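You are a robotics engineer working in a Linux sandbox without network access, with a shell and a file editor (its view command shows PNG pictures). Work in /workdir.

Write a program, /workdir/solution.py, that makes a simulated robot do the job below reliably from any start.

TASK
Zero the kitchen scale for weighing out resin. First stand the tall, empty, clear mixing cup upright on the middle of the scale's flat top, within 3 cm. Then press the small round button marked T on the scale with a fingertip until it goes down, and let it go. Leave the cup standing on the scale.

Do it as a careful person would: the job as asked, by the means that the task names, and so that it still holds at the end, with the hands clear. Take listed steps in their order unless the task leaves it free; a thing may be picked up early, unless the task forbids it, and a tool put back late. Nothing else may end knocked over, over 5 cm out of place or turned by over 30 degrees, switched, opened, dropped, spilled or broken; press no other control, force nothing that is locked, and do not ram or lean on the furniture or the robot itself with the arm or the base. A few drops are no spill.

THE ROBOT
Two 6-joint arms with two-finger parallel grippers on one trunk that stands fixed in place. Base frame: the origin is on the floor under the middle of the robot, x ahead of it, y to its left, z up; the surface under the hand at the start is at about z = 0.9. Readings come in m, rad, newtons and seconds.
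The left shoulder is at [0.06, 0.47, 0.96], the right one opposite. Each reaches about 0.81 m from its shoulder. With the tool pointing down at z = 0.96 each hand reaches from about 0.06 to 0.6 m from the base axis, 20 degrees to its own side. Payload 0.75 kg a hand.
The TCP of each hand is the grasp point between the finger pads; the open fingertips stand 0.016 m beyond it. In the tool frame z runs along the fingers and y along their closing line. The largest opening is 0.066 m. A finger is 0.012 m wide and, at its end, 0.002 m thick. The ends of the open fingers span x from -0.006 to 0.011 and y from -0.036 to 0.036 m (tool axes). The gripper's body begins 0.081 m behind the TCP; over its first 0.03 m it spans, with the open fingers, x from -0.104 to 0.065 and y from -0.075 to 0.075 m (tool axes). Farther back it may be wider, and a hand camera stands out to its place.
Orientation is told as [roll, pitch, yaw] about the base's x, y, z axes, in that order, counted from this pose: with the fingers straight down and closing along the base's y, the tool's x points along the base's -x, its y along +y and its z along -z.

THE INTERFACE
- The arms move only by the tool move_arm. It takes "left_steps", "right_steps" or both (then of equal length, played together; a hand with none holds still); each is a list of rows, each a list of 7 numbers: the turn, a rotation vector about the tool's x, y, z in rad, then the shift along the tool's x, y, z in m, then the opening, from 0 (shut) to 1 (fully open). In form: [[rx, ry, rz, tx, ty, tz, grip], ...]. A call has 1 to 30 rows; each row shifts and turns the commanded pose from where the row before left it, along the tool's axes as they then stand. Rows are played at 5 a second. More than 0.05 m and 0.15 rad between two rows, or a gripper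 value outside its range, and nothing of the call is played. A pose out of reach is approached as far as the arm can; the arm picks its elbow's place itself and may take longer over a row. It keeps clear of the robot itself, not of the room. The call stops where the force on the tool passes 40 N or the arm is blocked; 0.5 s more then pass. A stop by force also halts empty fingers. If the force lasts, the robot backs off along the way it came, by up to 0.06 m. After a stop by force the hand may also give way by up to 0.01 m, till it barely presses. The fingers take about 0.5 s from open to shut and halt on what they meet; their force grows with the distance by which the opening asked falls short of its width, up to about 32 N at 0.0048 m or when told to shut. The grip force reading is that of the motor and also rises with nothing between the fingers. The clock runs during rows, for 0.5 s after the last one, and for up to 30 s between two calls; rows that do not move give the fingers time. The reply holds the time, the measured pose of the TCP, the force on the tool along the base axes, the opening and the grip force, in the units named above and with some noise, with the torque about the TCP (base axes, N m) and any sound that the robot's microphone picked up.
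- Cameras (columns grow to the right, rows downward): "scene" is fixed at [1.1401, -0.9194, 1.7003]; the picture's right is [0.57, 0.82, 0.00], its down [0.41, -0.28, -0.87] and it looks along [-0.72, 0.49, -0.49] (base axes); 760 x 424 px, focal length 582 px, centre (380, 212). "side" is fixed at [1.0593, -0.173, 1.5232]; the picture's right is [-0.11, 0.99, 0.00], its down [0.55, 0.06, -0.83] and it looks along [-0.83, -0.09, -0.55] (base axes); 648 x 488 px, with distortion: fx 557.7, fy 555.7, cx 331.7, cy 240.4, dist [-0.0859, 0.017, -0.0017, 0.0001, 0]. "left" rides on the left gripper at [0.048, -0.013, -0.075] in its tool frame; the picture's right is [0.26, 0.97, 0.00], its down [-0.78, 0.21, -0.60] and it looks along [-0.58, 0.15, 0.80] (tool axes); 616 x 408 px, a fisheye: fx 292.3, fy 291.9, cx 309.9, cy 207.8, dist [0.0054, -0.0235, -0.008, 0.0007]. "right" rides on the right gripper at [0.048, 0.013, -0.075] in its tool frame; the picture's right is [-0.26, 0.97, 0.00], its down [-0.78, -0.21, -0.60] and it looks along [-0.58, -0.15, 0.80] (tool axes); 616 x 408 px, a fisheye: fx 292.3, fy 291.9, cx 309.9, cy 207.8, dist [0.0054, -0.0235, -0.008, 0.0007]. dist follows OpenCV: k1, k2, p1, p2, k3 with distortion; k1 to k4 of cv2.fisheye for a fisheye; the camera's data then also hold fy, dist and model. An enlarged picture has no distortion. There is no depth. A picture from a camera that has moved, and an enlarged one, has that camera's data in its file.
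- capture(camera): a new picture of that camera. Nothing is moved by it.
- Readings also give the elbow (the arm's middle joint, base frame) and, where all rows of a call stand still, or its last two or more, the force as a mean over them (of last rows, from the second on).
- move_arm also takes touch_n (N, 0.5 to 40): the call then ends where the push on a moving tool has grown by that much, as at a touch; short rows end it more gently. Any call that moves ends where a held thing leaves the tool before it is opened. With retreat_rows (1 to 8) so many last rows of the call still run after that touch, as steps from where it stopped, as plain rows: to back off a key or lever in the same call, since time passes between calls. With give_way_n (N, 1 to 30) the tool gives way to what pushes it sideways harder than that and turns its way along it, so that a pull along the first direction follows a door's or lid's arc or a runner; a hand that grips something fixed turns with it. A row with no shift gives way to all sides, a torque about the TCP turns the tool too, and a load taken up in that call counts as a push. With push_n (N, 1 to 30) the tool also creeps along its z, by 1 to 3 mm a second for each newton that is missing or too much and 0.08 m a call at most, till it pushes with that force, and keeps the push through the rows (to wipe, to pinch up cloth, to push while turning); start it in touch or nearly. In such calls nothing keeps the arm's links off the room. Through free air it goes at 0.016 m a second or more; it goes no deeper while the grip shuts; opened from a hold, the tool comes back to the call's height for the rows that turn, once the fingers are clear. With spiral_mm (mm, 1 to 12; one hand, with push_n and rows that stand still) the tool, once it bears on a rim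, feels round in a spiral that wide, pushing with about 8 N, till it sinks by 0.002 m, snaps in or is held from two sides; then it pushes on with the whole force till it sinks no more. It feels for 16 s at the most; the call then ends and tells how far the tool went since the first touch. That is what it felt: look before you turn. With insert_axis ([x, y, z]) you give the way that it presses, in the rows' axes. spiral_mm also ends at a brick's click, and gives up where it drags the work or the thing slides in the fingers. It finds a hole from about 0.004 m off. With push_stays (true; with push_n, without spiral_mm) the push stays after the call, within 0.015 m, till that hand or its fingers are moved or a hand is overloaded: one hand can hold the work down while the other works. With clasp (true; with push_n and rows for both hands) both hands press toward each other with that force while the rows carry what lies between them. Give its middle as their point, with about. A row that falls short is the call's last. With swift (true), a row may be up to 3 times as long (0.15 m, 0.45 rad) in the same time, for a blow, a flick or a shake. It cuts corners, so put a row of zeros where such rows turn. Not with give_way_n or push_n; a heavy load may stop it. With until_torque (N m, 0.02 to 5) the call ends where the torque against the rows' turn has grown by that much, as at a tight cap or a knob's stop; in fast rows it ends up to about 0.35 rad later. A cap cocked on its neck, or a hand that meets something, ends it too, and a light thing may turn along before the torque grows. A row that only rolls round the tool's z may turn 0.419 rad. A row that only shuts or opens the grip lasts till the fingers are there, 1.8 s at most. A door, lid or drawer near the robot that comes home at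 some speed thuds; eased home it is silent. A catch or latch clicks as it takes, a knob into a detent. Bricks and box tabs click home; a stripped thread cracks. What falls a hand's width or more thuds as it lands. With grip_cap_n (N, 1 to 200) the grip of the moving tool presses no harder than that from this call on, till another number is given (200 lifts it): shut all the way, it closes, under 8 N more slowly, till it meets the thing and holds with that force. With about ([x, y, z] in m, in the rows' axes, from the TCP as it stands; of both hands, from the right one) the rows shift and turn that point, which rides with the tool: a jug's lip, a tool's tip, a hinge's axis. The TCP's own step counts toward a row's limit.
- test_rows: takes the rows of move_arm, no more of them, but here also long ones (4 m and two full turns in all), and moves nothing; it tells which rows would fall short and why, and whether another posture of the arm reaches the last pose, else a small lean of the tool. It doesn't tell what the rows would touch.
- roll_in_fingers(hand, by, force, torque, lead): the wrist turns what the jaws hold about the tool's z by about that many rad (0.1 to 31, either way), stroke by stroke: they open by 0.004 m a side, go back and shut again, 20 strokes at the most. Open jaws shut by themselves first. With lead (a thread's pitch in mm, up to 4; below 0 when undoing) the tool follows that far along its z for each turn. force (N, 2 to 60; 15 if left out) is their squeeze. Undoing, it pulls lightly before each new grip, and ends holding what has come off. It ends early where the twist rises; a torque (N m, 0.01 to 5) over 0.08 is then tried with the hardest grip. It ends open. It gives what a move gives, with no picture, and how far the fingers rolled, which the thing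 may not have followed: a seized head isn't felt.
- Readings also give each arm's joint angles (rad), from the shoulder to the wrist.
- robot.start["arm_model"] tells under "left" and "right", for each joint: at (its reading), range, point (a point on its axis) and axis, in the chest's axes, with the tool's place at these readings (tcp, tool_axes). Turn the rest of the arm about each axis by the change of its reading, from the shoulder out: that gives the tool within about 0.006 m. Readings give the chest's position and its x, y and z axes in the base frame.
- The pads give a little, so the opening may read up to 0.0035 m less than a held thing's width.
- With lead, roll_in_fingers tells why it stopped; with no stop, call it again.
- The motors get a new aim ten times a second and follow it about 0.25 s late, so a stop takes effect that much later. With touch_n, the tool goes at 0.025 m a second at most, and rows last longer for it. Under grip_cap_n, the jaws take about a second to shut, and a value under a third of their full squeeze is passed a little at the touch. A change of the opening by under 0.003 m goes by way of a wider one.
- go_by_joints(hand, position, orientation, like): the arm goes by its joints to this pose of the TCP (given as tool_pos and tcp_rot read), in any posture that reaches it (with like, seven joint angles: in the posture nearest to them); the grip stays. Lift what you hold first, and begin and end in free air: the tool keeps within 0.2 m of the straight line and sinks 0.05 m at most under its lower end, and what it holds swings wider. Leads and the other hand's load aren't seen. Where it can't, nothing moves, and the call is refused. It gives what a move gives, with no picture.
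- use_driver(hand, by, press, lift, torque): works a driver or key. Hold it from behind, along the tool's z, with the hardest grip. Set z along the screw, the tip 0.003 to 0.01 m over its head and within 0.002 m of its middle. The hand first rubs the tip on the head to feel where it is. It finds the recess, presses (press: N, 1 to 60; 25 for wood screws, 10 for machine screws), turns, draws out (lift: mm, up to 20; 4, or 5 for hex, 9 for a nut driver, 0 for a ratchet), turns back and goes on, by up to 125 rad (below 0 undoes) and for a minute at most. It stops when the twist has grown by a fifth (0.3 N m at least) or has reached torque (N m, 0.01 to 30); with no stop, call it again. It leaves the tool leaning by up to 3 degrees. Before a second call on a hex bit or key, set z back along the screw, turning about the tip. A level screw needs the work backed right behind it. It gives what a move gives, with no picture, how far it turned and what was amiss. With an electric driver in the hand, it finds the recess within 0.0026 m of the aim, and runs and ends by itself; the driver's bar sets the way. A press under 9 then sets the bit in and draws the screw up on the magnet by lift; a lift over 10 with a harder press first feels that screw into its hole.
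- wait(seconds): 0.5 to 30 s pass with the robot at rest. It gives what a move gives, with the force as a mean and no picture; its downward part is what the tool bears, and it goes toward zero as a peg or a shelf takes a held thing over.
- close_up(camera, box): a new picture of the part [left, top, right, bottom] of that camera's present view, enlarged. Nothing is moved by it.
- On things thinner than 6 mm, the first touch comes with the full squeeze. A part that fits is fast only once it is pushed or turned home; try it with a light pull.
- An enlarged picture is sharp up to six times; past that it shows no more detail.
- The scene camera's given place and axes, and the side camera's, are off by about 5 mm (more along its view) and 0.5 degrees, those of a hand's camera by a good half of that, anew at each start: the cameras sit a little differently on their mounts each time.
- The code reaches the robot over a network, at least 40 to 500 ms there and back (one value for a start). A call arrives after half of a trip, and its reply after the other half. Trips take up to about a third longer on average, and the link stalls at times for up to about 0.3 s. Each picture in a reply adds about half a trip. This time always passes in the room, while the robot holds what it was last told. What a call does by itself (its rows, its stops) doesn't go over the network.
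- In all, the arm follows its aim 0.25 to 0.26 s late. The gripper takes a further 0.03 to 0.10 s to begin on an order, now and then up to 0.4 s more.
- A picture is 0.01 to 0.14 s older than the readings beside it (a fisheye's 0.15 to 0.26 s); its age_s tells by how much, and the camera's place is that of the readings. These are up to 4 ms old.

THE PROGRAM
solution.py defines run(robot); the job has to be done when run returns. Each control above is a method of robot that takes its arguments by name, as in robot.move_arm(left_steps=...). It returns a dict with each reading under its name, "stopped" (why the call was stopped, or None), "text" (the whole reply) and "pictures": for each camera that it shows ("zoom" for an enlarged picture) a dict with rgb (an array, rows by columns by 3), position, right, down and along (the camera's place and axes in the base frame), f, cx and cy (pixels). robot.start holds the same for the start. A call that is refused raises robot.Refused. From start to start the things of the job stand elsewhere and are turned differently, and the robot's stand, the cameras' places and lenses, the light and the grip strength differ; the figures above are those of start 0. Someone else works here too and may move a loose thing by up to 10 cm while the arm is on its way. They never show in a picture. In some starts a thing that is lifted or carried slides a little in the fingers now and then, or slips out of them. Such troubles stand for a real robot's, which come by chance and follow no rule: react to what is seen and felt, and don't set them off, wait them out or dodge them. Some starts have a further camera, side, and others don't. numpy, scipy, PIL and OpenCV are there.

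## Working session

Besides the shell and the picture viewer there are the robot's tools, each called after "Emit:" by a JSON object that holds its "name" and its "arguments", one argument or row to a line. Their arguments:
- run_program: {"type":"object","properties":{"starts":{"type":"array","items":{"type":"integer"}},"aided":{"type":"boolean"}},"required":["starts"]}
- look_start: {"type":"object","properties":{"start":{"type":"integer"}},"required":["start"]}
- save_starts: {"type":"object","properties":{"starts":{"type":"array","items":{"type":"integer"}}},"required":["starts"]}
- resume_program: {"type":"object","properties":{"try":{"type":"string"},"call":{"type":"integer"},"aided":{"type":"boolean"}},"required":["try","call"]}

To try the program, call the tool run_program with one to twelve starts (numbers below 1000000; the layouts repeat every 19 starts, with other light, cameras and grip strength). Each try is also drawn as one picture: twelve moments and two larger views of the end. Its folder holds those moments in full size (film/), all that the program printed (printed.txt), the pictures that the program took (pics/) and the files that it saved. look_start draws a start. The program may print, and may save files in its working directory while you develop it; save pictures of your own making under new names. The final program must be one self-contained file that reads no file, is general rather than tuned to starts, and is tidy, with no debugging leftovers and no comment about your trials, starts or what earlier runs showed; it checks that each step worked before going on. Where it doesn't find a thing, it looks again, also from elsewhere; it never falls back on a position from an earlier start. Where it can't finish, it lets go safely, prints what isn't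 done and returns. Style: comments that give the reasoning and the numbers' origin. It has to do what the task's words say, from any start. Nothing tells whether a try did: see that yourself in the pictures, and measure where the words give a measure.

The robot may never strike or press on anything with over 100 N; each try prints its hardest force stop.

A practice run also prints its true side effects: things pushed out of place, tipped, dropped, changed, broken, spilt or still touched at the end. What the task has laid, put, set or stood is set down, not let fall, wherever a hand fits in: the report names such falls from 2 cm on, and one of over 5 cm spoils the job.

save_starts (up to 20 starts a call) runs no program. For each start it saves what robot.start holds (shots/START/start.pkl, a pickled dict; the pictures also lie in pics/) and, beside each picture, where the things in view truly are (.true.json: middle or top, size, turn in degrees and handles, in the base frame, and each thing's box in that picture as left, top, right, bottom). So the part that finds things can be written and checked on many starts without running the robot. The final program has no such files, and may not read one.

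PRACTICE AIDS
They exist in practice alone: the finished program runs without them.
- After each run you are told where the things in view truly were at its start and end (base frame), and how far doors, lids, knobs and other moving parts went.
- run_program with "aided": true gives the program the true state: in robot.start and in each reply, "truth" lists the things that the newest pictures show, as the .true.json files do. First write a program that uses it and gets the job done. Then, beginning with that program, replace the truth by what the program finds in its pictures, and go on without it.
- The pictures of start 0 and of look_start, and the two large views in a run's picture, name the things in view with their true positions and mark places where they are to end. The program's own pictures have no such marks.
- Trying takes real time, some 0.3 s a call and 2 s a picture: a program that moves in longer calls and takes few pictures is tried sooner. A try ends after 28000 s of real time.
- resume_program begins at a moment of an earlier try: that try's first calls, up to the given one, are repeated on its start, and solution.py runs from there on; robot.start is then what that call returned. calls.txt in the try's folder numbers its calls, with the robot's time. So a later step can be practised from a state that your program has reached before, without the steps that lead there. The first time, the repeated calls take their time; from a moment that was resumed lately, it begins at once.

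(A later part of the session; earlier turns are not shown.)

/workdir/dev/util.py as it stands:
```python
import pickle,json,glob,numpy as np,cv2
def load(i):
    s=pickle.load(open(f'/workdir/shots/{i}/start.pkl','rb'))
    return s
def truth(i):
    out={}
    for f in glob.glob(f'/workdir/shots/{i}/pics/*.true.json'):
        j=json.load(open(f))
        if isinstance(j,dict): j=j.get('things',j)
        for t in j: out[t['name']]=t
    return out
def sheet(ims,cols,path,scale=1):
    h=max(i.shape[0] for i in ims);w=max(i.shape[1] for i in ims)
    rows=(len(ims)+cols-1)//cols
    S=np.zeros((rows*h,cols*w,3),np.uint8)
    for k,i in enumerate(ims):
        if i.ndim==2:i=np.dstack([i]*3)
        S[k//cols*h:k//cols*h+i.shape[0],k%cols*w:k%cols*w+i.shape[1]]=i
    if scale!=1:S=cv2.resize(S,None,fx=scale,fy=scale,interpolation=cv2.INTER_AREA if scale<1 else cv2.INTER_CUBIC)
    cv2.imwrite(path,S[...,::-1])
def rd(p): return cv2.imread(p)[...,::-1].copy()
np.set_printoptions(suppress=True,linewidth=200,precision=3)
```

```bash
cd /workdir/dev && wc -l main.py wrap.py show.py util.py && sed -n 1,420p main.py
```

```text
  799 main.py
   31 wrap.py
   23 show.py
   22 util.py
  875 total
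"""Stand the clear mixing cup on the middle of the kitchen scale, then press its T button.

The fixed cameras find the things to a centimetre or two. The arms' readings are no better
than that, so every fine step is measured anew with the camera of the hand that does it.
Things are found by their shape: the cup by the circle of its rim, the scale by its outline,
display and button. Units are metres and radians.
"""
from dataclasses import dataclass

import cv2
import numpy as np
from scipy.ndimage import gaussian_filter, maximum_filter
from scipy.optimize import least_squares
from scipy.spatial.transform import Rotation

AHEAD, LEFT, UP = np.eye(3)
POINTING_DOWN = np.diag([-1.0, 1.0, -1.0])  # the tool's axes at zero roll, pitch and yaw

# The bench, and the part of it that the two arms can reach (middle and half sides).
BENCH_Z = 0.9
AREA_MIDDLE, AREA_HALF = np.array([0.46, 0.0, 0.0]), (0.3, 0.7)

# Measures of the cup. Its place always means the middle of its rim.
CUP_HEIGHT = 0.094
RIM_RADIUS = 0.0358
FOOT_RADIUS = 0.027

# Measures of the scale, from the middle of its top, with x away from the display.
SCALE_Z = BENCH_Z + 0.018
SCALE_HALF = np.array([0.1095, 0.0845])
SCALE_CORNER = 0.018
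DISPLAY, DISPLAY_HALF = np.array([-0.086, 0.0, 0.0]), (0.012, 0.03)
BUTTON, BUTTON_RADIUS = np.array([-0.086, -0.055, 0.003]), 0.009

# The task allows 3 cm; 1 cm of that is kept for the error of measuring it.
CENTRED = 0.02
# The cup is carried this high over the scale's top: enough for the arm's lag and a small
# slide in the fingers, yet so low that a cup that slips out falls 3.4 cm at most.
CLEARANCE = 0.016
# At this height the fingertips pass 5 cm over a cup that stands on the scale.
TRAVEL_Z = 1.08


class Setback(Exception):
    """A step did not work; the job goes on from a fresh look."""


# ---------------------------------------------------------------- geometry

def turn(rotvec):
    return Rotation.from_rotvec(rotvec).as_matrix()


def rotvec_of(rot):
    return Rotation.from_matrix(rot).as_rotvec()


def unit(v):
    return v / (np.linalg.norm(v, axis=-1, keepdims=True) + 1e-12)


def flat_distance(a, b):
    return np.linalg.norm((a - b)[..., :2], axis=-1)


def at_height(point, z):
    return np.array([point[0], point[1], z])


def heading(v):
    return np.arctan2(v[1], v[0])


def righting(axis):
    """The shortest turn that makes an axis upright, as a rotation vector."""
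    return unit(np.cross(axis, UP)) * np.arccos(np.clip(axis[2], -1, 1))


@dataclass
class Sighting:
    """A thing's pose, and how well the picture bears it out (0 to 1)."""
    pos: np.ndarray
    rot: np.ndarray
    support: float = 0.0

    def point(self, local):
        return self.pos + local @ self.rot.T

    def turned(self, rotvec, about):
        rot = turn(rotvec)
        return Sighting(about + rot @ (self.pos - about), rot @ self.rot, self.support)


# A shape is a row for each point of a thing's lines: its place, then the line's direction.

def circle(radius, count, centre=(0, 0, 0)):
    angles = np.arange(count) * 2 * np.pi / count
    outward = np.column_stack([np.cos(angles), np.sin(angles), np.zeros(count)])
    return np.hstack([centre + radius * outward, np.cross(UP, outward)])


def rectangle(half, corner, count, centre=(0, 0, 0)):
    return np.array([[*(centre + along * s * (half[i] - corner) + across * side * half[1 - i]), *along]
                     for i, (along, across) in enumerate([(AHEAD, LEFT), (LEFT, AHEAD)])
                     for side in (1, -1) for s in np.linspace(-1, 1, count)])


RIM = circle(RIM_RADIUS, 72)
PLATE = rectangle(SCALE_HALF, SCALE_CORNER, 24)
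# Seen at a slant, the button's outline lies midway between its foot and its top.
PANEL = np.vstack([rectangle(DISPLAY_HALF, 0.002, 8, DISPLAY), circle(BUTTON_RADIUS, 24, BUTTON * [1, 1, 0.5])])
WHOLE_SCALE = np.vstack([PLATE, PANEL])


# ---------------------------------------------------------------- pictures

class View:
    """A picture with its camera. Colours are kept as logarithms, so that the light cancels."""

    def __init__(self, picture):
        self.log = np.log(np.asarray(picture["rgb"], np.float32) + 15)  # 15 damps the grain of dark parts
        self.clear = np.ones(self.log.shape[:2], np.uint8)  # 0 where the hand's own fingers are
        self.pos = np.array(picture["position"], float)
        self.rot = turn(rotvec_of(np.column_stack([picture[k] for k in ("right", "down", "along")])))
        self.focal = np.array([picture["f"], picture.get("fy", picture["f"])])
        self.centre = np.array([picture["cx"], picture["cy"]]) - 0.5
        self.size = np.array(self.log.shape[1::-1])
        self.model, self.dist = picture.get("model"), picture.get("dist")

    def project(self, points):
        x, y, z = np.moveaxis((points - self.pos) @ self.rot, -1, 0)
        off_axis = np.hypot(x, y) + 1e-12
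        angle = np.arctan2(off_axis, z)
        if self.model == "fisheye":
            angle = np.minimum(angle, 1.4)
            gain = angle * np.polyval([*self.dist[::-1], 1], angle ** 2) / off_axis
        else:
            gain = np.tan(np.minimum(angle, 1.0)) / off_axis
        u, v = x * gain, y * gain
        if self.model != "fisheye" and self.dist is not None:
            k1, k2, p1, p2, k3 = self.dist
            r2 = u * u + v * v
            gain = np.polyval([k3, k2, k1, 1], r2)
            u, v = (u * gain + 2 * p1 * u * v + p2 * (r2 + 2 * u * u),
                    v * gain + 2 * p2 * u * v + p1 * (r2 + 2 * v * v))
        return np.stack([u, v], -1) * self.focal + self.centre

    def frames(self, pixels):
        inside = np.all((pixels >= 2) & (pixels <= self.size - 3), axis=-1)
        if self.model == "fisheye":  # its picture is a disc as wide as the frame
            inside &= np.linalg.norm(pixels - self.centre, axis=-1) < 0.48 * self.size[0]
        return inside

    def shows(self, pixels):
        column, row = np.moveaxis(np.clip(pixels, 0, self.size - 1).astype(int), -1, 0)
        return self.frames(pixels) & (self.clear[row, column] > 0)

    def pixels_per_m(self, points):
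        return self.focal[0] / np.linalg.norm(points - self.pos, axis=-1)

    def blurred(self, sigma):
        return cv2.GaussianBlur(self.log, (0, 0), float(sigma))

    def plan(self, middle, half, cell, rot=np.eye(3)):
        """The picture laid onto a plane: the grid's points, their colours, and which are seen."""
        x, y = np.meshgrid(*(np.arange(-h, h, cell) for h in half), indexing="ij")
        points = middle + np.dstack([x, y, 0 * x]) @ rot.T
        pixels = self.project(points)
        image = self.blurred(max(0.3, 0.4 * cell * self.pixels_per_m(middle)))
        return points, sample(image, pixels), self.shows(pixels)


def sample(image, pixels):
    return cv2.remap(image, pixels.astype(np.float32), None, cv2.INTER_LINEAR, borderMode=cv2.BORDER_REPLICATE)


def paleness(image):
    """High on the cup's rim, which is bluer than the bench and brighter than the scale."""
    return image[..., 2] - 0.5 * image[..., 0]


def greyness(image):
    """1 on steel and 0 on the wooden bench, whose red is over 1.4 times its blue."""
    return np.clip((0.35 - image[..., 0] + image[..., 2]) / 0.15, 0, 1)


def line_score(lines, faint, shape, yaw, cell):
    """How well a shape, put on each cell of a plan, runs along the plan's lines.

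    A line is a complex number at twice the angle of its normal, so that its two sides count
    alike. All lines well above the strength `faint` count the same: glints win nothing.
    """
    placed = shape.reshape(-1, 2, 3) @ turn(UP * yaw).T
    cells = np.rint(placed[:, 0, :2] / cell).astype(int)
    pad = np.abs(cells).max()
    padded = np.pad(lines / (np.abs(lines) + faint), pad).astype(np.complex64)
    rows, columns = lines.shape
    return -sum((padded[i:i + rows, j:j + columns] * np.complex64(complex(x, -y) ** 2)).real
                for (i, j), (x, y, _) in zip(cells + pad, placed[:, 1])) / len(shape)


def peaks(score, points, rot):
    i, j = np.nonzero(score == maximum_filter(score, 9))
    return [Sighting(points[i[k], j[k]], rot, score[i[k], j[k]]) for k in np.argsort(-score[i, j])[:4]]


def strongest(sightings, count, apart):
    kept = []
    for sighting in sorted(sightings, key=lambda s: -s.support):
        if len(kept) < count and all(np.linalg.norm(sighting.pos - k.pos) > apart for k in kept):
            kept.append(sighting)
    return kept


def best(sightings, least):
    return max((s for s in sightings if s.support >= least), key=lambda s: s.support, default=None)


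def rim_guesses(view, middle, half, rot=np.eye(3)):
    cell = 0.0018  # about the rim's thickness
    points, image, shown = view.plan(middle, np.add(half, RIM_RADIUS), cell, rot)
    xx, yy, xy = (gaussian_filter(paleness(image), 1.0, order=o) for o in ((2, 0), (0, 2), (1, 1)))
    ridges = (yy - xx - 2j * xy) * (xx + yy < 0) * shown
    return peaks(line_score(ridges, 0.012, RIM, 0, cell), points, rot)


def scale_guesses(view, shape, middle, half, yaws):
    cell = 0.002 if shape is PANEL else 0.004
    points, image, shown = view.plan(middle, np.add(half, np.hypot(*SCALE_HALF)), cell)
    dx, dy = (gaussian_filter(image, (0.8, 0.8, 0), order=o) for o in ((1, 0, 0), (0, 1, 0)))
    edges = ((dx + 1j * dy) ** 2).sum(-1) * shown
    # However the scale is turned, a square of 12 cm about its middle is steel.
    steel = cv2.blur(np.where(shown, greyness(image), 0.8), (round(0.12 / cell),) * 2)
    return [guess for yaw in yaws
            for guess in peaks(line_score(edges, 0.06 ** 2, shape, yaw, cell) * steel, points, turn(UP * yaw))]


def fit(view, shape, guess, reaches, shift=0.015, swing=0.1):
    """Pull a shape onto the picture's lines, seeking them within each of `reaches` in turn.

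    `shift` and `swing` tell how far the guess may be off. The support is the share of the
    shape's points that end up on a line.
    """
    sigma = max(1.0, 0.0005 * view.pixels_per_m(guess.pos))
    image = view.blurred(sigma)
    density = view.pixels_per_m(guess.point(shape[:, :3]))
    spread = np.linspace(-1, 1, 61)

    def moved(change):
        return Sighting(guess.pos + change[:3], turn(change[3:]) @ guess.rot)

    def outline(change, lead=0.0):
        return view.project(moved(change).point(shape[:, :3] + lead * shape[:, 3:]))

    def colours(aside):
        return sum(sample(image, probes + (aside * across + k * sigma * along)[:, None]) for k in (-2, 0, 2)) / 3

    def misses(change):
        return (((outline(change) - hits) * across).sum(-1) / np.maximum(0.8, span / 3))[usable]

    def cost(change):
        miss = misses(change)
        return np.r_[np.sign(miss) * np.sqrt(np.log1p(3 * miss ** 2)), change[:3] / shift, change[3:] / swing]

    change = np.zeros(6)
    for reach in reaches:
        span = np.maximum(3.0, reach * density)
        pixels = outline(change)
        along = unit(outline(change, 0.001) - pixels)
        across = along[:, ::-1] * [1, -1]
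        probes = pixels[:, None] + np.outer(span, spread)[..., None] * across[:, None]
        if shape is RIM:  # a thin pale line, which may pass in front of the fingers
            flank = np.maximum(2.5, 0.0018 * density)[:, None]
            response = paleness(colours(0)) - np.maximum(paleness(colours(flank)), paleness(colours(-flank)))
            response *= view.frames(probes)
        else:
            response = np.linalg.norm(colours(sigma) - colours(-sigma), axis=-1) / 3 * view.shows(probes)
        hits = probes[np.arange(len(shape)), np.argmax(response * (1 - 0.4 * spread ** 2), axis=1)]
        usable = response.max(axis=1) > 0.025  # above the cameras' grain
        change = least_squares(cost, change, x_scale=[0.002] * 3 + [0.02] * 3, max_nfev=15).x
    found = moved(change)
    found.support = np.sum(np.abs(misses(change)) < 1.1) / len(shape)
    return found


def rim_by_hand(view, near, within):
    """The standing cup in a hand's picture. A camera that leans by 6 degrees sees it 2 cm too high or low."""
    guesses = [guess for rise in np.linspace(-0.021, 0.021, 15)
               for guess in rim_guesses(view, near + UP * rise, (within, within))]
    return best([fit(view, RIM, guess, (0.005, 0.003, 0.0015)) for guess in strongest(guesses, 5, 0.008)], 0.55)


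def scale_by_hand(view, near, within, yaws, least):
    """The scale in a hand's picture: its panel, which nothing else resembles, and from there its outline."""
    guesses = [guess for rise in (-0.012, 0, 0.012)
               for guess in scale_guesses(view, PANEL, near + UP * rise, (within, within), yaws)]
    panel = best([fit(view, PANEL, guess, (0.003, 0.002), swing=0.05) for guess in strongest(guesses, 4, 0.01)], 0.65)
    if panel is None:
        return None
    on_plate = np.arange(len(WHOLE_SCALE)) < len(PLATE)
    return best([fit(view, WHOLE_SCALE, panel, (np.where(on_plate, reach, 0.002), 0.003, 0.002))
                 for reach in (0.005, 0.012)], least)


def reads_zero(view, scale):
    return True


# ---------------------------------------------------------------- arms

# Each joint comes to rest off its command by a sag, in proportion to the level lever from the
# joint to the tool, and by a play against the way it last turned. Together they are up to 2 cm
# at the tool. Both were measured from commanded and read joint angles, and are commanded away.
SAG_PER_M = np.array([0, 0.037, 0.016, 0, 0.02, 0])
PLAY = np.array([0.0025, 0.015, 0.0095, 0.0025, 0.004, 0.002])
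JOINTS = [0, 1, 3, 4, 5, 6]  # the third of the seven readings belongs to no joint

# A finger in the tool's axes, with y counted from its pad: the corners of its outline near
# the tip as the hand's camera sees it, and a hull round all that it hides, with 3 mm to spare.
FINGER_OUTLINE = np.array([[0.0135, 0.0215, -0.02], [0.011, 0, 0.016], [-0.001, 0, 0.016], [-0.007, 0, -0.02]])
FINGER_HULL = np.array([[0.014, -0.003, 0.018], [-0.002, -0.003, 0.018], [-0.02, -0.003, -0.08],
                        [-0.02, 0.06, -0.08], [0.029, 0.04, -0.05], [0.028, 0.02, -0.035]])


class Arm:
    """One arm with its hand and camera. Poses are the true ones, as far as they are known."""

    def __init__(self, robot, name):
        self.robot, self.name = robot, name
        model, chest = robot.start["arm_model"][name], np.array(robot.start["chest position"])
        self.zero, self.limits, self.axes = (np.array(model[k])[JOINTS] for k in ("at", "range", "axis"))
        self.pivots = np.array(model["point"])[JOINTS] + chest
        self.tool = np.array(model["tcp"]) + chest, turn(rotvec_of(np.array(model["tool_axes"]).T))
        self.shoulder = self.pivots[1]
        self.skew = np.eye(3)  # the true tool's axes in those of the tool as read
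        self.grip = 1.0
        self.command = None  # the commanded pose, once it is known
        self.parked = False
        self.read(robot.start)
        self.calibrate_camera(View(robot.start["pictures"][name]))

    def read(self, reply):
        self.pos = np.array(reply[f"{self.name}_tool_pos"])
        self.read_rot = Rotation.from_euler("xyz", reply[f"{self.name}_tcp_rot"]).as_matrix() @ POINTING_DOWN
        self.joints = np.array(reply[f"{self.name}_joint angles"])[JOINTS]
        self.width = reply[f"{self.name}_width"]

    @property
    def rot(self):
        return self.read_rot @ self.skew

    def forward(self, joints):
        """The tool's place and axes at these joint angles, and the Jacobian."""
        rot, shift, axes, pivots = np.eye(3), np.zeros(3), [], []
        for axis, pivot, step in zip(self.axes, self.pivots, turn(self.axes * (joints - self.zero)[:, None])):
            axes.append(rot @ axis)
            pivots.append(rot @ pivot + shift)
            rot = rot @ step
            shift = pivots[-1] - rot @ pivot
        pos = rot @ self.tool[0] + shift
        return pos, rot @ self.tool[1], np.hstack([np.cross(axes, pos - np.array(pivots)), axes]).T

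    def inverse(self, pos, read_rot, joints):
        """The joint angles for a pose, from a posture nearby; None if it is out of reach."""
        low, high = self.limits.T.copy()
        low[2] = 0.3  # an elbow straighter than this swings widely for a millimetre of reach
        for _ in range(40):
            at, axes, jacobian = self.forward(joints)
            error = np.r_[pos - at, rotvec_of(read_rot @ axes.T)]
            if np.abs(error).max() < 2e-5:
                return joints
            step = np.linalg.solve(jacobian.T @ jacobian + 1e-5 * np.eye(6), jacobian.T @ error)
            joints = np.clip(joints + step * min(1, 0.3 / np.abs(step).max()), low, high)
        return None

    def reaches(self, pos, rot, spare=0.0):
        farther = pos + spare * unit(pos - self.shoulder)
        return self.inverse(farther, rot @ self.skew.T, self.joints) is not None

    def facing(self, point, lean):
        """Tool axes that lean outward from straight down, in the arm's plane through a point."""
        return turn(UP * heading(point - self.shoulder)) @ turn(-LEFT * lean) @ POINTING_DOWN

    def anchor(self):
        """Rows only step the commanded pose, so command one pose outright. Needs free air."""
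        _, _, jacobian = self.forward(self.joints)
        self.command = self.forward(self.joints + SAG_PER_M * jacobian[2])[:2]
        angles = Rotation.from_matrix(self.command[1] @ POINTING_DOWN).as_euler("xyz")
        try:
            self.read(self.robot.go_by_joints(hand=self.name, position=self.command[0].tolist(),
                                              orientation=angles.tolist(), like=np.insert(self.joints, 2, 0).tolist()))
        except self.robot.Refused:
            pass  # the estimate above is then off by the joints' play at most

    def play(self, rows, **options):
        reply = self.robot.move_arm(**{f"{self.name}_steps": [[*map(float, row), self.grip] for row in rows]}, **options)
        self.read(reply)
        return reply

    def move(self, pos, rot=None, step=0.03):
        """Take the tool straight to a pose, `step` in each row, and let it come to rest."""
        swing = rotvec_of((self.rot if rot is None else rot) @ self.rot.T)
        count = int(np.clip(np.ceil(max(np.linalg.norm(pos - self.pos) / step, np.linalg.norm(swing) / 0.09)), 1, 28))
        joints = self.joints
        at, axes, jacobian = self.forward(joints)
        lead = np.r_[self.command[0] - at, rotvec_of(self.command[1] @ axes.T)]
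        lead = np.linalg.lstsq(jacobian, lead, rcond=None)[0] - SAG_PER_M * jacobian[2]
        taken_up = np.clip(lead, -PLAY, PLAY)
        beyond = lead - taken_up
        commands = [self.command]
        for share in np.arange(1, count + 1) / count:
            wanted = self.inverse(self.pos + share * (pos - self.pos), turn(share * swing) @ self.read_rot, joints)
            if wanted is None:
                raise Setback(f"a pose is out of the {self.name} arm's reach")
            # The play is crossed within 6 mrad of a reversal; less is the readings' noise.
            taken_up = np.clip(taken_up + PLAY * (wanted - joints) / 0.003, -PLAY, PLAY)
            joints = wanted
            sag = SAG_PER_M * self.forward(joints)[2][2]
            commands.append(self.forward(joints + sag + taken_up + beyond)[:2])
        rows = [[*rotvec_of(r0.T @ r1), *(r0.T @ (p1 - p0))] for (p0, r0), (p1, r1) in zip(commands, commands[1:])]
```

```bash
cd /workdir/dev && sed -n 420,900p main.py
```

```text
        rows = [[*rotvec_of(r0.T @ r1), *(r0.T @ (p1 - p0))] for (p0, r0), (p1, r1) in zip(commands, commands[1:])]
        reply = self.play(rows + [[0] * 6] * 2)
        self.command, self.parked = commands[-1], False
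        if reply["stopped"]:
            self.command = min(commands, key=lambda c: np.linalg.norm(c[0] - self.pos))
            raise Setback(f"the {self.name} arm {reply['stopped']}")
        return reply

    def set_grip(self, grip):
        self.grip = grip
        self.play([[0] * 6] * 3)

    def rise(self):
        """Draw the hand up to travelling height, and back as far as its reach needs."""
        if self.pos[2] < TRAVEL_Z - 0.01:
            back = -0.06 * at_height(self.rot[:, 2], 0)
            self.move(at_height(self.pos + back, TRAVEL_Z), step=0.015)

    def park(self):
        """Wait in front of the arm's own shoulder, clear of the work and of the other arm."""
        if not self.parked:
            self.rise()
            spot = at_height(self.shoulder + 0.22 * AHEAD, TRAVEL_Z + 0.05)
            self.grip = 1.0
            self.move(spot, self.facing(spot, 0))
            self.parked = True

    def calibrate_camera(self, view):
        """The camera sits some 3 mm off on its mount: find where the dark fingers really appear."""
        ends = FINGER_OUTLINE + LEFT * self.width / 2
        edges = [(a, b) for corners in (ends, (ends * [1, -1, 1])[::-1]) for a, b in zip(corners, corners[1:])]
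        points, leads = (np.array([a + (share + lead) * (b - a) for a, b in edges for share in np.linspace(0.15, 0.85, 6)])
                         for lead in (0, 0.01))
        view.pos, view.rot = self.rot.T @ (view.pos - self.pos), self.rot.T @ view.rot
        inward = unit(view.project(leads) - view.project(points))[:, ::-1] * [1, -1]
        red = view.blurred(1.5)[..., 0].copy()
        offset = np.zeros(3)
        for reach, gap in ((0.012, 5), (0.003, 2), (0.001, 1)):
            trials = offset + reach * (np.indices((11, 11, 11)).reshape(3, -1).T / 5 - 1)
            pixels = view.project(points + trials[:, None])
            contrast = np.clip(sample(red, pixels - gap * inward) - sample(red, pixels + gap * inward), 0, 0.8)
            offset = trials[contrast.mean(axis=1).argmax()]
        self.mount, self.mount_error = (view.pos, view.rot), -offset

    def view(self, picture=None):
        """A picture of the hand's camera, placed as the fingers are."""
        view = View(picture or self.robot.capture(camera=self.name)["pictures"][self.name])
        # The arm creeps on after a move; the picture's camera data tell where it is now.
        self.read_rot = view.rot @ self.mount[1].T
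        self.pos = view.pos - self.read_rot @ self.mount[0]
        view.pos, view.rot = self.pos + self.rot @ (self.mount[0] + self.mount_error), self.rot @ self.mount[1]
        for side in (1, -1):
            corners = (FINGER_HULL + LEFT * self.width / 2) * [1, side, 1]
            edges = np.linspace(corners, np.roll(corners, 1, axis=0), 8).reshape(-1, 3)
            cv2.fillConvexPoly(view.clear, cv2.convexHull(view.project(self.pos + edges @ self.rot.T).astype(np.int32)), 0)
        return view

    def level_by(self, seen):
        """Learn the hand's true lean from a thing that stands level; give that thing's pose anew."""
        correction = righting(seen.rot[:, 2])
        self.skew = self.read_rot.T @ turn(correction) @ self.rot
        return seen.turned(correction, self.pos)

    def look_at(self, point, distance, back=0.0, aside=0.0):
        """Picture a point from above. Drawn `back` a little, the hand sees it between the fingertips."""
        for lean in np.radians(range(5, 60, 5)):
            rot = self.facing(point, lean)
            pos = point + rot @ [back, aside, -distance]
            pos[2] = max(pos[2], TRAVEL_Z)
            if self.reaches(pos, rot, 0.015):
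                self.rise()
                self.grip = 1.0
                self.move(pos, rot)
                return self.view()
        raise Setback(f"the {self.name} hand cannot get near enough to look")


# ---------------------------------------------------------------- the job

# The rim is wider than the jaws open, so one finger goes inside the cup and one outside.
# The more the fingers lean, the longer the arc of wall between their flat pads and the more
# readily the cup turns in them: beyond this lean the cup is passed to the other hand instead.
FIRM_LEAN = np.radians(36)
PINCH_DEPTH = 0.018  # of the fingertips' middle under the rim
PINCH_OPENING = 0.5  # 16 mm on each side of the wall
PINCH_ROLL = 0.0
FINGERTIP = np.array([0.005, 0.0, 0.016])  # the middle of the shut fingers' end, in the tool's axes


class Job:
    def __init__(self, robot):
        self.robot = robot
        self.arms = [Arm(robot, name) for name in ("left", "right")]
        self.fixed_cameras = [name for name in ("side", "scene") if name in robot.start["pictures"]]
        self.scale = None
        self.cup = None
        self.placed = self.pressed = False

    def nearest_arm(self, point):
        return min(self.arms, key=lambda arm: flat_distance(arm.shoulder, point))

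    def use(self, arm):
        """Only one arm is over the work at a time."""
        for other in self.arms:
            if other is not arm:
                other.park()
        return arm

    def close_up(self, camera, view, point, radius):
        middle, reach = view.project(point), radius * view.pixels_per_m(point)
        box = np.clip([middle - reach, middle + reach], 0, view.size - 1).astype(int).ravel().tolist()
        return self.robot.close_up(camera=camera, box=box)["pictures"]["zoom"]

    def fixed_views(self):
        return [View(self.robot.capture(camera=name)["pictures"][name]) for name in self.fixed_cameras]

    def sweep(self):
        """Pictures by the hands from over the bench, for what the fixed cameras miss."""
        for y in (-0.1, 0.1, -0.35, 0.35):
            for x in (0.42, 0.56):
                spot = np.array([x, y, BENCH_Z])
                arm = self.use(self.nearest_arm(spot))
                yield arm.look_at(spot, 0.27, back=0.05), spot

    def edge_distance(self, point):
        """How far a point lies outside the scale's outline; below 0 over the scale."""
        return np.max(np.abs((point - self.scale.pos) @ self.scale.rot)[..., :2] - SCALE_HALF, axis=-1)

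    def standing_at(self, point):
        return at_height(point, (SCALE_Z if self.edge_distance(point) < 0 else BENCH_Z) + CUP_HEIGHT)

    def scale_from_afar(self):
        """The scale by the fixed cameras, though not which of its ends is the front."""
        yaws = np.radians(range(-90, 90, 3))
        guesses = [(guess, view) for view in self.fixed_views()
                   for guess in strongest(scale_guesses(view, PLATE, at_height(AREA_MIDDLE, SCALE_Z), AREA_HALF, yaws), 1, 0)]
        return best([guess for guess, _ in guesses], 0.5)

    def find_scale(self):
        found = self.scale_from_afar()
        if found:
            return found
        for view, spot in self.sweep():
            found = scale_by_hand(view, at_height(spot, SCALE_Z), 0.15, np.radians(range(0, 360, 5)), 0.5)
            if found:
                return Sighting(at_height(found.pos, SCALE_Z), turn(UP * heading(found.rot[:, 0])))
        raise Setback("the scale is not to be seen")

    def find_cup(self):
        """The rim is about a pixel thick in a fixed camera, so each likely place is enlarged."""
        guesses = [(guess, name, view) for name, view in zip(self.fixed_cameras, self.fixed_views())
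                   for guess in rim_guesses(view, at_height(AREA_MIDDLE, BENCH_Z + CUP_HEIGHT), AREA_HALF)]
        for guess, name, view in sorted(guesses, key=lambda g: -g[0].support)[:4]:
            enlarged = View(self.close_up(name, view, guess.pos, 0.09))
            if fit(enlarged, RIM, guess, (0.004, 0.002, 0.0015), swing=0.02).support > 0.6:
                return guess.pos
        for view, spot in self.sweep():
            found = rim_by_hand(view, spot + UP * CUP_HEIGHT, 0.2)
            if found:
                return found.pos
        raise Setback("no standing cup is to be seen")

    def yaws_near_scale(self, flips=(0,)):
        """A hand's camera is turned by up to 8 degrees from its readings."""
        return [heading(self.scale.rot[:, 0]) + flip + off for flip in flips for off in np.radians(range(-9, 10, 3))]

    def inspect(self):
        """Look at the scale from above. Gives the arm, its picture and the scale as seen in it."""
        for back, aside in ((0.05, 0), (0.07, 0.04), (0.03, -0.04)):
            self.scale = self.scale or self.find_scale()
            arm = self.use(self.nearest_arm(self.scale.pos))
            view = arm.look_at(self.scale.point(BUTTON / 4), 0.25, back, aside)
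            seen = (scale_by_hand(view, self.scale.pos, 0.04, self.yaws_near_scale(), 0.6)
                    or scale_by_hand(view, self.scale.pos, 0.13, np.radians(range(0, 360, 5)), 0.6))
            if seen:
                level = arm.level_by(seen)
                self.scale = Sighting(at_height(level.pos, SCALE_Z), level.rot)
                return arm, view, seen
            self.scale = None
            arm.park()
        raise Setback("the scale's panel is not to be seen")

    def pinch_pose(self, arm, cup, lean):
        """The tool's pose with the cup's wall between its pads, on the side away from the other arm."""
        rot = arm.facing(cup, lean)
        side = np.sign(arm.shoulder[1])
        outward = unit(at_height(cup - arm.shoulder, 0))
        # The fingers' length under the rim is centred on where the wall runs parallel to the pads.
        tip = cup + side * rot[:, 1] * (RIM_RADIUS - 0.001) + PINCH_DEPTH * (outward * np.tan(lean) / 2 - UP)
        rot = turn(-side * outward * PINCH_ROLL) @ rot
        return tip - rot @ FINGERTIP, rot

    def least_lean(self, arm, places, spare=0.012):
        """The least lean with which the arm holds the cup at carrying height over all these places."""
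        for lean in np.radians(np.arange(15, 61, 2.5)):
            if all(arm.reaches(*self.pinch_pose(arm, at_height(place, SCALE_Z + CUP_HEIGHT + CLEARANCE), lean), spare)
                   for place in places):
                return lean
        return np.inf

    def handover_place(self, cup):
        """A bare spot of the bench beside the scale that both hands reach with little lean."""
        cell = 0.005
        plans = [view.plan(at_height(AREA_MIDDLE, BENCH_Z), AREA_HALF, cell) for view in self.fixed_views()]
        points = plans[0][0]
        bare = np.any([shown & (greyness(image) < 0.8) for _, image, shown in plans], axis=0)
        bare = cv2.blur((bare | (flat_distance(points, cup) < 0.06)).astype(np.float32), (round(0.09 / cell),) * 2) > 0.9
        # The bench's front looks like its top; it surely reaches as near as the things stand on it.
        bare &= (points[..., 0] > min(cup[0], self.scale.pos[0] - 0.04)) & (self.edge_distance(points) > 0.07)
        if not bare.any():
            raise Setback("no bare spot for passing the cup on")
        spots = points[bare]
        reach = np.maximum(*(flat_distance(spots, self.nearest_arm(p).shoulder) for p in (cup, self.scale.pos)))
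        return spots[np.argmin(reach + 0.15 * flat_distance(spots, cup))]

    def plan_leg(self, cup):
        """Which arm takes the cup next, and where to."""
        arm = min(self.arms, key=lambda a: max(flat_distance(a.shoulder, p) for p in (cup, self.scale.pos)))
        direct = self.least_lean(arm, [cup, self.scale.pos])
        if direct > FIRM_LEAN:
            spot = self.handover_place(cup)
            if flat_distance(spot, cup) > 0.04 or np.isinf(direct):
                return self.nearest_arm(cup), spot
        return arm, self.scale.pos

    def pick_up(self, arm, cup, goal):
        """Pinch the cup's wall. Gives the cup as it stood, and the fingers' lean."""
        for back, aside in ((0.01, 0), (0.04, 0.03)):
            seen = rim_by_hand(arm.look_at(cup, 0.15, back, aside), cup, 0.13)
            if seen:
                break
        else:
            raise Setback("the cup is not where it was")
        seen = arm.level_by(seen)
        # Stop with the fingertips 3 cm short of the rim, till two looks agree on where the cup is.
        for _ in range(3):
            lean = self.least_lean(arm, [seen.pos, goal])
            if np.isinf(lean):
                raise Setback("the cup is out of this hand's reach")
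            pos, rot = self.pinch_pose(arm, seen.pos, lean)
            arm.grip = PINCH_OPENING
            arm.move(pos - rot[:, 2] * (PINCH_DEPTH + 0.03) / np.cos(lean), rot, 0.02)
            before, seen = seen, rim_by_hand(arm.view(), seen.pos, 0.03)
            if seen is None:
                raise Setback("the cup is no longer under the hand")
            seen = arm.level_by(seen)
            if flat_distance(before.pos, seen.pos) < 0.012:
                break
        else:
            raise Setback("the cup does not stay in place")
        arm.move(*self.pinch_pose(arm, seen.pos, lean), 0.012)
        before, seen = seen, self.cup_in_fingers(arm, arm.view(), seen)
        if seen is None or np.linalg.norm(seen.pos - before.pos) > 0.015:
            raise Setback("the cup's wall is not between the fingers")
        pos, rot = self.pinch_pose(arm, seen.pos, lean)
        if np.linalg.norm(pos - arm.pos) > 0.003:
            arm.move(pos, rot, 0.003)
        arm.set_grip(0.0)
        return seen, lean

    def cup_in_fingers(self, arm, view, expected):
        """The rim from close by, where the fingers hide a third of it; it may have swung about the pinch."""
        found = fit(view, RIM, expected, (0.006, 0.003, 0.0015), swing=0.3)
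        if found.support > 0.55:
            return found
        guesses = [expected.turned([x, y, 0], arm.pos) for x in np.linspace(-0.4, 0.4, 7) for y in np.linspace(-0.4, 0.4, 7)]
        guesses = [g for guess in guesses for g in rim_guesses(view, guess.pos, (0.02, 0.02), guess.rot)]
        return best([found] + [fit(view, RIM, g, (0.005, 0.003, 0.0015), swing=0.3) for g in strongest(guesses, 6, 0.002)], 0.42)

    def carry(self, arm, cup, lean, goal):
        """Lift the pinched cup, take it over the goal and set it down, upright all the way."""
        # The cup's height as this arm saw it holds the arm's own error, which is kept for the way.
        height_error = cup.pos[2] - self.standing_at(cup.pos)[2]
        carrying_z = SCALE_Z + CUP_HEIGHT + CLEARANCE + height_error

        def check():
            nonlocal cup
            view = arm.view()
            cup = self.cup_in_fingers(arm, view, cup) or cup
            if arm.width < 0.0008:
                raise Setback("the cup is not in the fingers")
            return view

        def bring(place, step):
            nonlocal cup
            held = Sighting(arm.rot.T @ (cup.pos - arm.pos), arm.rot.T @ cup.rot)
            swivel = turn(UP * (heading(place - arm.shoulder) - heading(cup.pos - arm.shoulder)))
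            for share in (1, 0.5, 0):
                rot = swivel @ turn(share * righting(cup.rot[:, 2])) @ arm.rot
                if arm.reaches(place - rot @ held.pos, rot):
                    break
            arm.move(place - rot @ held.pos, rot, step)
            cup = Sighting(arm.pos + arm.rot @ held.pos, arm.rot @ held.rot)
            return check()

        check()
        bring(at_height(cup.pos, carrying_z), 0.01)
        view = bring(at_height(goal, carrying_z), 0.02)
        if self.edge_distance(goal) < 0:
            guesses = scale_guesses(view, PLATE, at_height(goal, SCALE_Z + height_error), (0.03, 0.03), self.yaws_near_scale())
            seen = best([fit(view, PLATE, g, (0.008, 0.004, 0.002), [0.02, 0.02, 0.003], [0.02, 0.02, 0.1])
                         for g in strongest(guesses, 3, 0.01)], 0.2)
            if seen and flat_distance(seen.pos, goal) < 0.04:
                goal = seen.pos
        place = self.standing_at(goal) + UP * height_error
        bring(place + UP * 0.008, 0.005)
        bring(place - UP * 0.003, 0.003)
        arm.set_grip(PINCH_OPENING)
        arm.move(arm.pos - arm.rot[:, 2] * 0.05, step=0.01)
        return place

    def move_cup(self):
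        cup = self.standing_at(self.find_cup() if self.cup is None else self.cup)
        self.cup = None
        arm, goal = self.plan_leg(cup)
        seen, lean = self.pick_up(self.use(arm), cup, goal)
        self.cup = self.carry(arm, seen, lean, goal)

    def press_button(self, arm):
        """Come down on the button with the shut fingers, by 2 mm at a time, till it clicks."""
        scale = self.scale
        button = scale.point(BUTTON)
        # Upright, the gripper's body would pass only 5 mm over the cup; leaning away makes that 25.
        away = turn(np.cross(UP, unit(at_height(button - scale.pos, 0))) * np.radians(15))
        rots = (away @ arm.facing(button, lean) for lean in np.radians(range(5, 50, 5)))
        rot = next((r for r in rots if arm.reaches(button + UP * 0.07, r, 0.01)), None)
        if rot is None:
            raise Setback("the button is out of reach")
        arm.grip = 0.0
        for gap, step in ((0.13, 0.03), (0.05, 0.02), (0.02, 0.01)):
            arm.move(button + UP * gap - rot @ FINGERTIP, rot, step)
            if gap < 0.1:
                seen = scale_by_hand(arm.view(), scale.pos, 0.02, self.yaws_near_scale(), 0.3)
                if seen is None:
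                    raise Setback("the button is no longer under the hand")
                scale = arm.level_by(seen)
                button = scale.point(BUTTON)
        for gap in np.arange(0.004, -0.015, -0.002):
            reply = arm.move(button + UP * gap - rot @ FINGERTIP, rot, 0.004)
            if "click" in reply["text"]:
                self.pressed = True
                break
        arm.move(button + UP * 0.04 - rot @ FINGERTIP, rot, 0.01)

    def advance(self):
        """Look at the scale and do what is due next. True once the job is seen to be done."""
        arm, view, scale = self.inspect()
        cup = rim_by_hand(view, scale.point(UP * CUP_HEIGHT), 0.09)
        off_middle = np.inf if cup is None else np.linalg.norm(((cup.pos - scale.pos) @ scale.rot)[:2])
        self.placed = off_middle < CENTRED
        if not self.placed:
            self.pressed = False
            if cup is not None:
                self.cup = self.scale.point((cup.pos - scale.pos) @ scale.rot)
            self.move_cup()
        elif self.pressed and reads_zero(arm.view(self.close_up(arm.name, view, scale.point(DISPLAY), 0.08)), self.scale):
            print(f"Done: the cup stands {off_middle * 1000:.0f} mm from the scale's middle, and the display reads 0 g.")
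            return True
        else:
            self.press_button(arm)
        return False

    def run(self):
        for arm in self.arms:
            arm.anchor()
        for _ in range(8):
            try:
                if self.advance():
                    break
            except Setback as setback:
                print(f"Looking again: {setback}.")
                for arm in self.arms:
                    arm.set_grip(PINCH_OPENING)
                    arm.park()
        for arm in self.arms:
            arm.park()


def run(robot):
    Job(robot).run()
```

```bash
cd /workdir/dev && cat wrap.py show.py util.py mk.sh; ls /workdir/runs; ls /workdir/runs/009*
```

```text
# ---- dev wrapper
import pickle as _pk, traceback as _tb, sys as _sys
_run=run; _fit=fit; _move=Arm.move; _LOG=[]; _OUT=[]; _pr=print; _FITS=[]
np.set_printoptions(precision=1,suppress=True,linewidth=200)
def _p(*a): _OUT.append(' '.join(' '.join(map(str,a)).split()))
def print(*a): _pr(*a); _p('>>>',*a)
def fit(view,shape,guess,*a,**k):
    s=_fit(view,shape,guess,*a,**k)
    n=[k for k,v in globals().items() if v is shape][0]
    _FITS.append((len(_LOG)-1,n,s.support,view.project(s.point(shape[:,:3]))))
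    _p('  fit',len(_LOG)-1,n,round(s.support,2),'g',round(float(guess.support),2),s.pos*1000,np.degrees(-righting(s.rot[:,2]))[:2],round(np.degrees(heading(s.rot[:,0])),1)); return s
def _mv(self,pos,rot=None,*a,**k):
    try: return _move(self,pos,rot,*a,**k)
    finally: _OUT[-1]+=' '+' '.join(f'| {_sys._getframe(1).f_code.co_name} err {(self.pos-pos)*1000} lean {np.degrees(np.arccos(-self.rot[2,2])):.0f} skew {np.degrees(rotvec_of(self.skew))}'.split())
Arm.move=_mv
class _Proxy:
    def __init__(s,r): s._r=r; s.start=r.start; s.Refused=r.Refused; _LOG.append(('start',{},r.start))
    def __getattr__(s,n):
        def f(**k):
            r=getattr(s._r,n)(**k); _LOG.append((n,k,r))
            if n=='move_arm':
                h='left' if 'left_steps' in k else 'right'; c={t['name']:t for t in r.get('truth',[])}.get('mixing cup')
                _p(len(_LOG)-1,r['time_s'],h[0],np.array(r[h+'_tool_pos'])*1000,'Fz',r[h+'_force'][2],'w',r[h+'_width'],r[h+'_grip_force'],r['stopped'] or '',r.get('heard',''),*(('cup',c['centre'],c['tilt']) if c else ()))
            return r
        return f
def run(robot):
    try: _run(_Proxy(robot))
    except Exception: print(_tb.format_exc())
    _pk.dump((_LOG,_FITS),open('log.pkl','wb')); open('dbg.txt','w').write('\n'.join(_OUT)+'\n')
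# show.py RUNDIR [call ...] : compact log (best fit per picture/shape); with calls (or 'all') draws the fits into a.png
from util import *; import sys,re
d=glob.glob('/workdir/runs/'+sys.argv[1])[0]
if len(sys.argv)==2:
    best={};out=[]
    for l in open(d+'/dbg.txt'):
        w=l.split()
        if w and w[0]=='fit':
            k=(w[1],w[2])
            if k not in best: best[k]=(len(out),-1); out.append('')
            if float(w[3])>best[k][1]: best[k]=(best[k][0],float(w[3])); out[best[k][0]]='  '+l
        else: out.append(l)
    print(''.join(out))
else:
    L,F=pickle.load(open(d+'/log.pkl','rb')); ims=[]
    for i,(n,k,r) in enumerate(L):
        if i and r.get('pictures') and (sys.argv[2]=='all' or str(i) in sys.argv[2:]):
            im=list(r['pictures'].values())[0]['rgb'].copy()
            for sh in set(f[1] for f in F if f[0]==i):
                f=max((f for f in F if f[0]==i and f[1]==sh),key=lambda f:f[2])
                for q in f[3]: cv2.circle(im,(int(q[0]),int(q[1])),1,(0,255,0) if sh!='PANEL' else (255,0,0),-1)
            im=cv2.resize(im,(616,408)); cv2.putText(im,str(i),(10,30),0,1,(255,255,0),2); ims.append(im)
    sheet(ims,min(len(ims),4 if len(ims)>6 else 3),'/workdir/dev/a.png',.6 if len(ims)>6 else .8)
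import pickle,json,glob,numpy as np,cv2
def load(i):
    s=pickle.load(open(f'/workdir/shots/{i}/start.pkl','rb'))
    return s
def truth(i):
    out={}
    for f in glob.glob(f'/workdir/shots/{i}/pics/*.true.json'):
        j=json.load(open(f))
        if isinstance(j,dict): j=j.get('things',j)
        for t in j: out[t['name']]=t
    return out
def sheet(ims,cols,path,scale=1):
    h=max(i.shape[0] for i in ims);w=max(i.shape[1] for i in ims)
    rows=(len(ims)+cols-1)//cols
    S=np.zeros((rows*h,cols*w,3),np.uint8)
    for k,i in enumerate(ims):
        if i.ndim==2:i=np.dstack([i]*3)
        S[k//cols*h:k//cols*h+i.shape[0],k%cols*w:k%cols*w+i.shape[1]]=i
    if scale!=1:S=cv2.resize(S,None,fx=scale,fy=scale,interpolation=cv2.INTER_AREA if scale<1 else cv2.INTER_CUBIC)
    cv2.imwrite(path,S[...,::-1])
def rd(p): return cv2.imread(p)[...,::-1].copy()
np.set_printoptions(suppress=True,linewidth=200,precision=3)
cat /workdir/dev/main.py /workdir/dev/wrap.py $1 > /workdir/solution.py
002_start0
003_start0
003_start1
004_start0
004_start2
005_start0
006_start23
006_start31
006_start43
009_start0
calls.txt
dbg.txt
film
film.png
log.pkl
pics
printed.txt
solution.py
```

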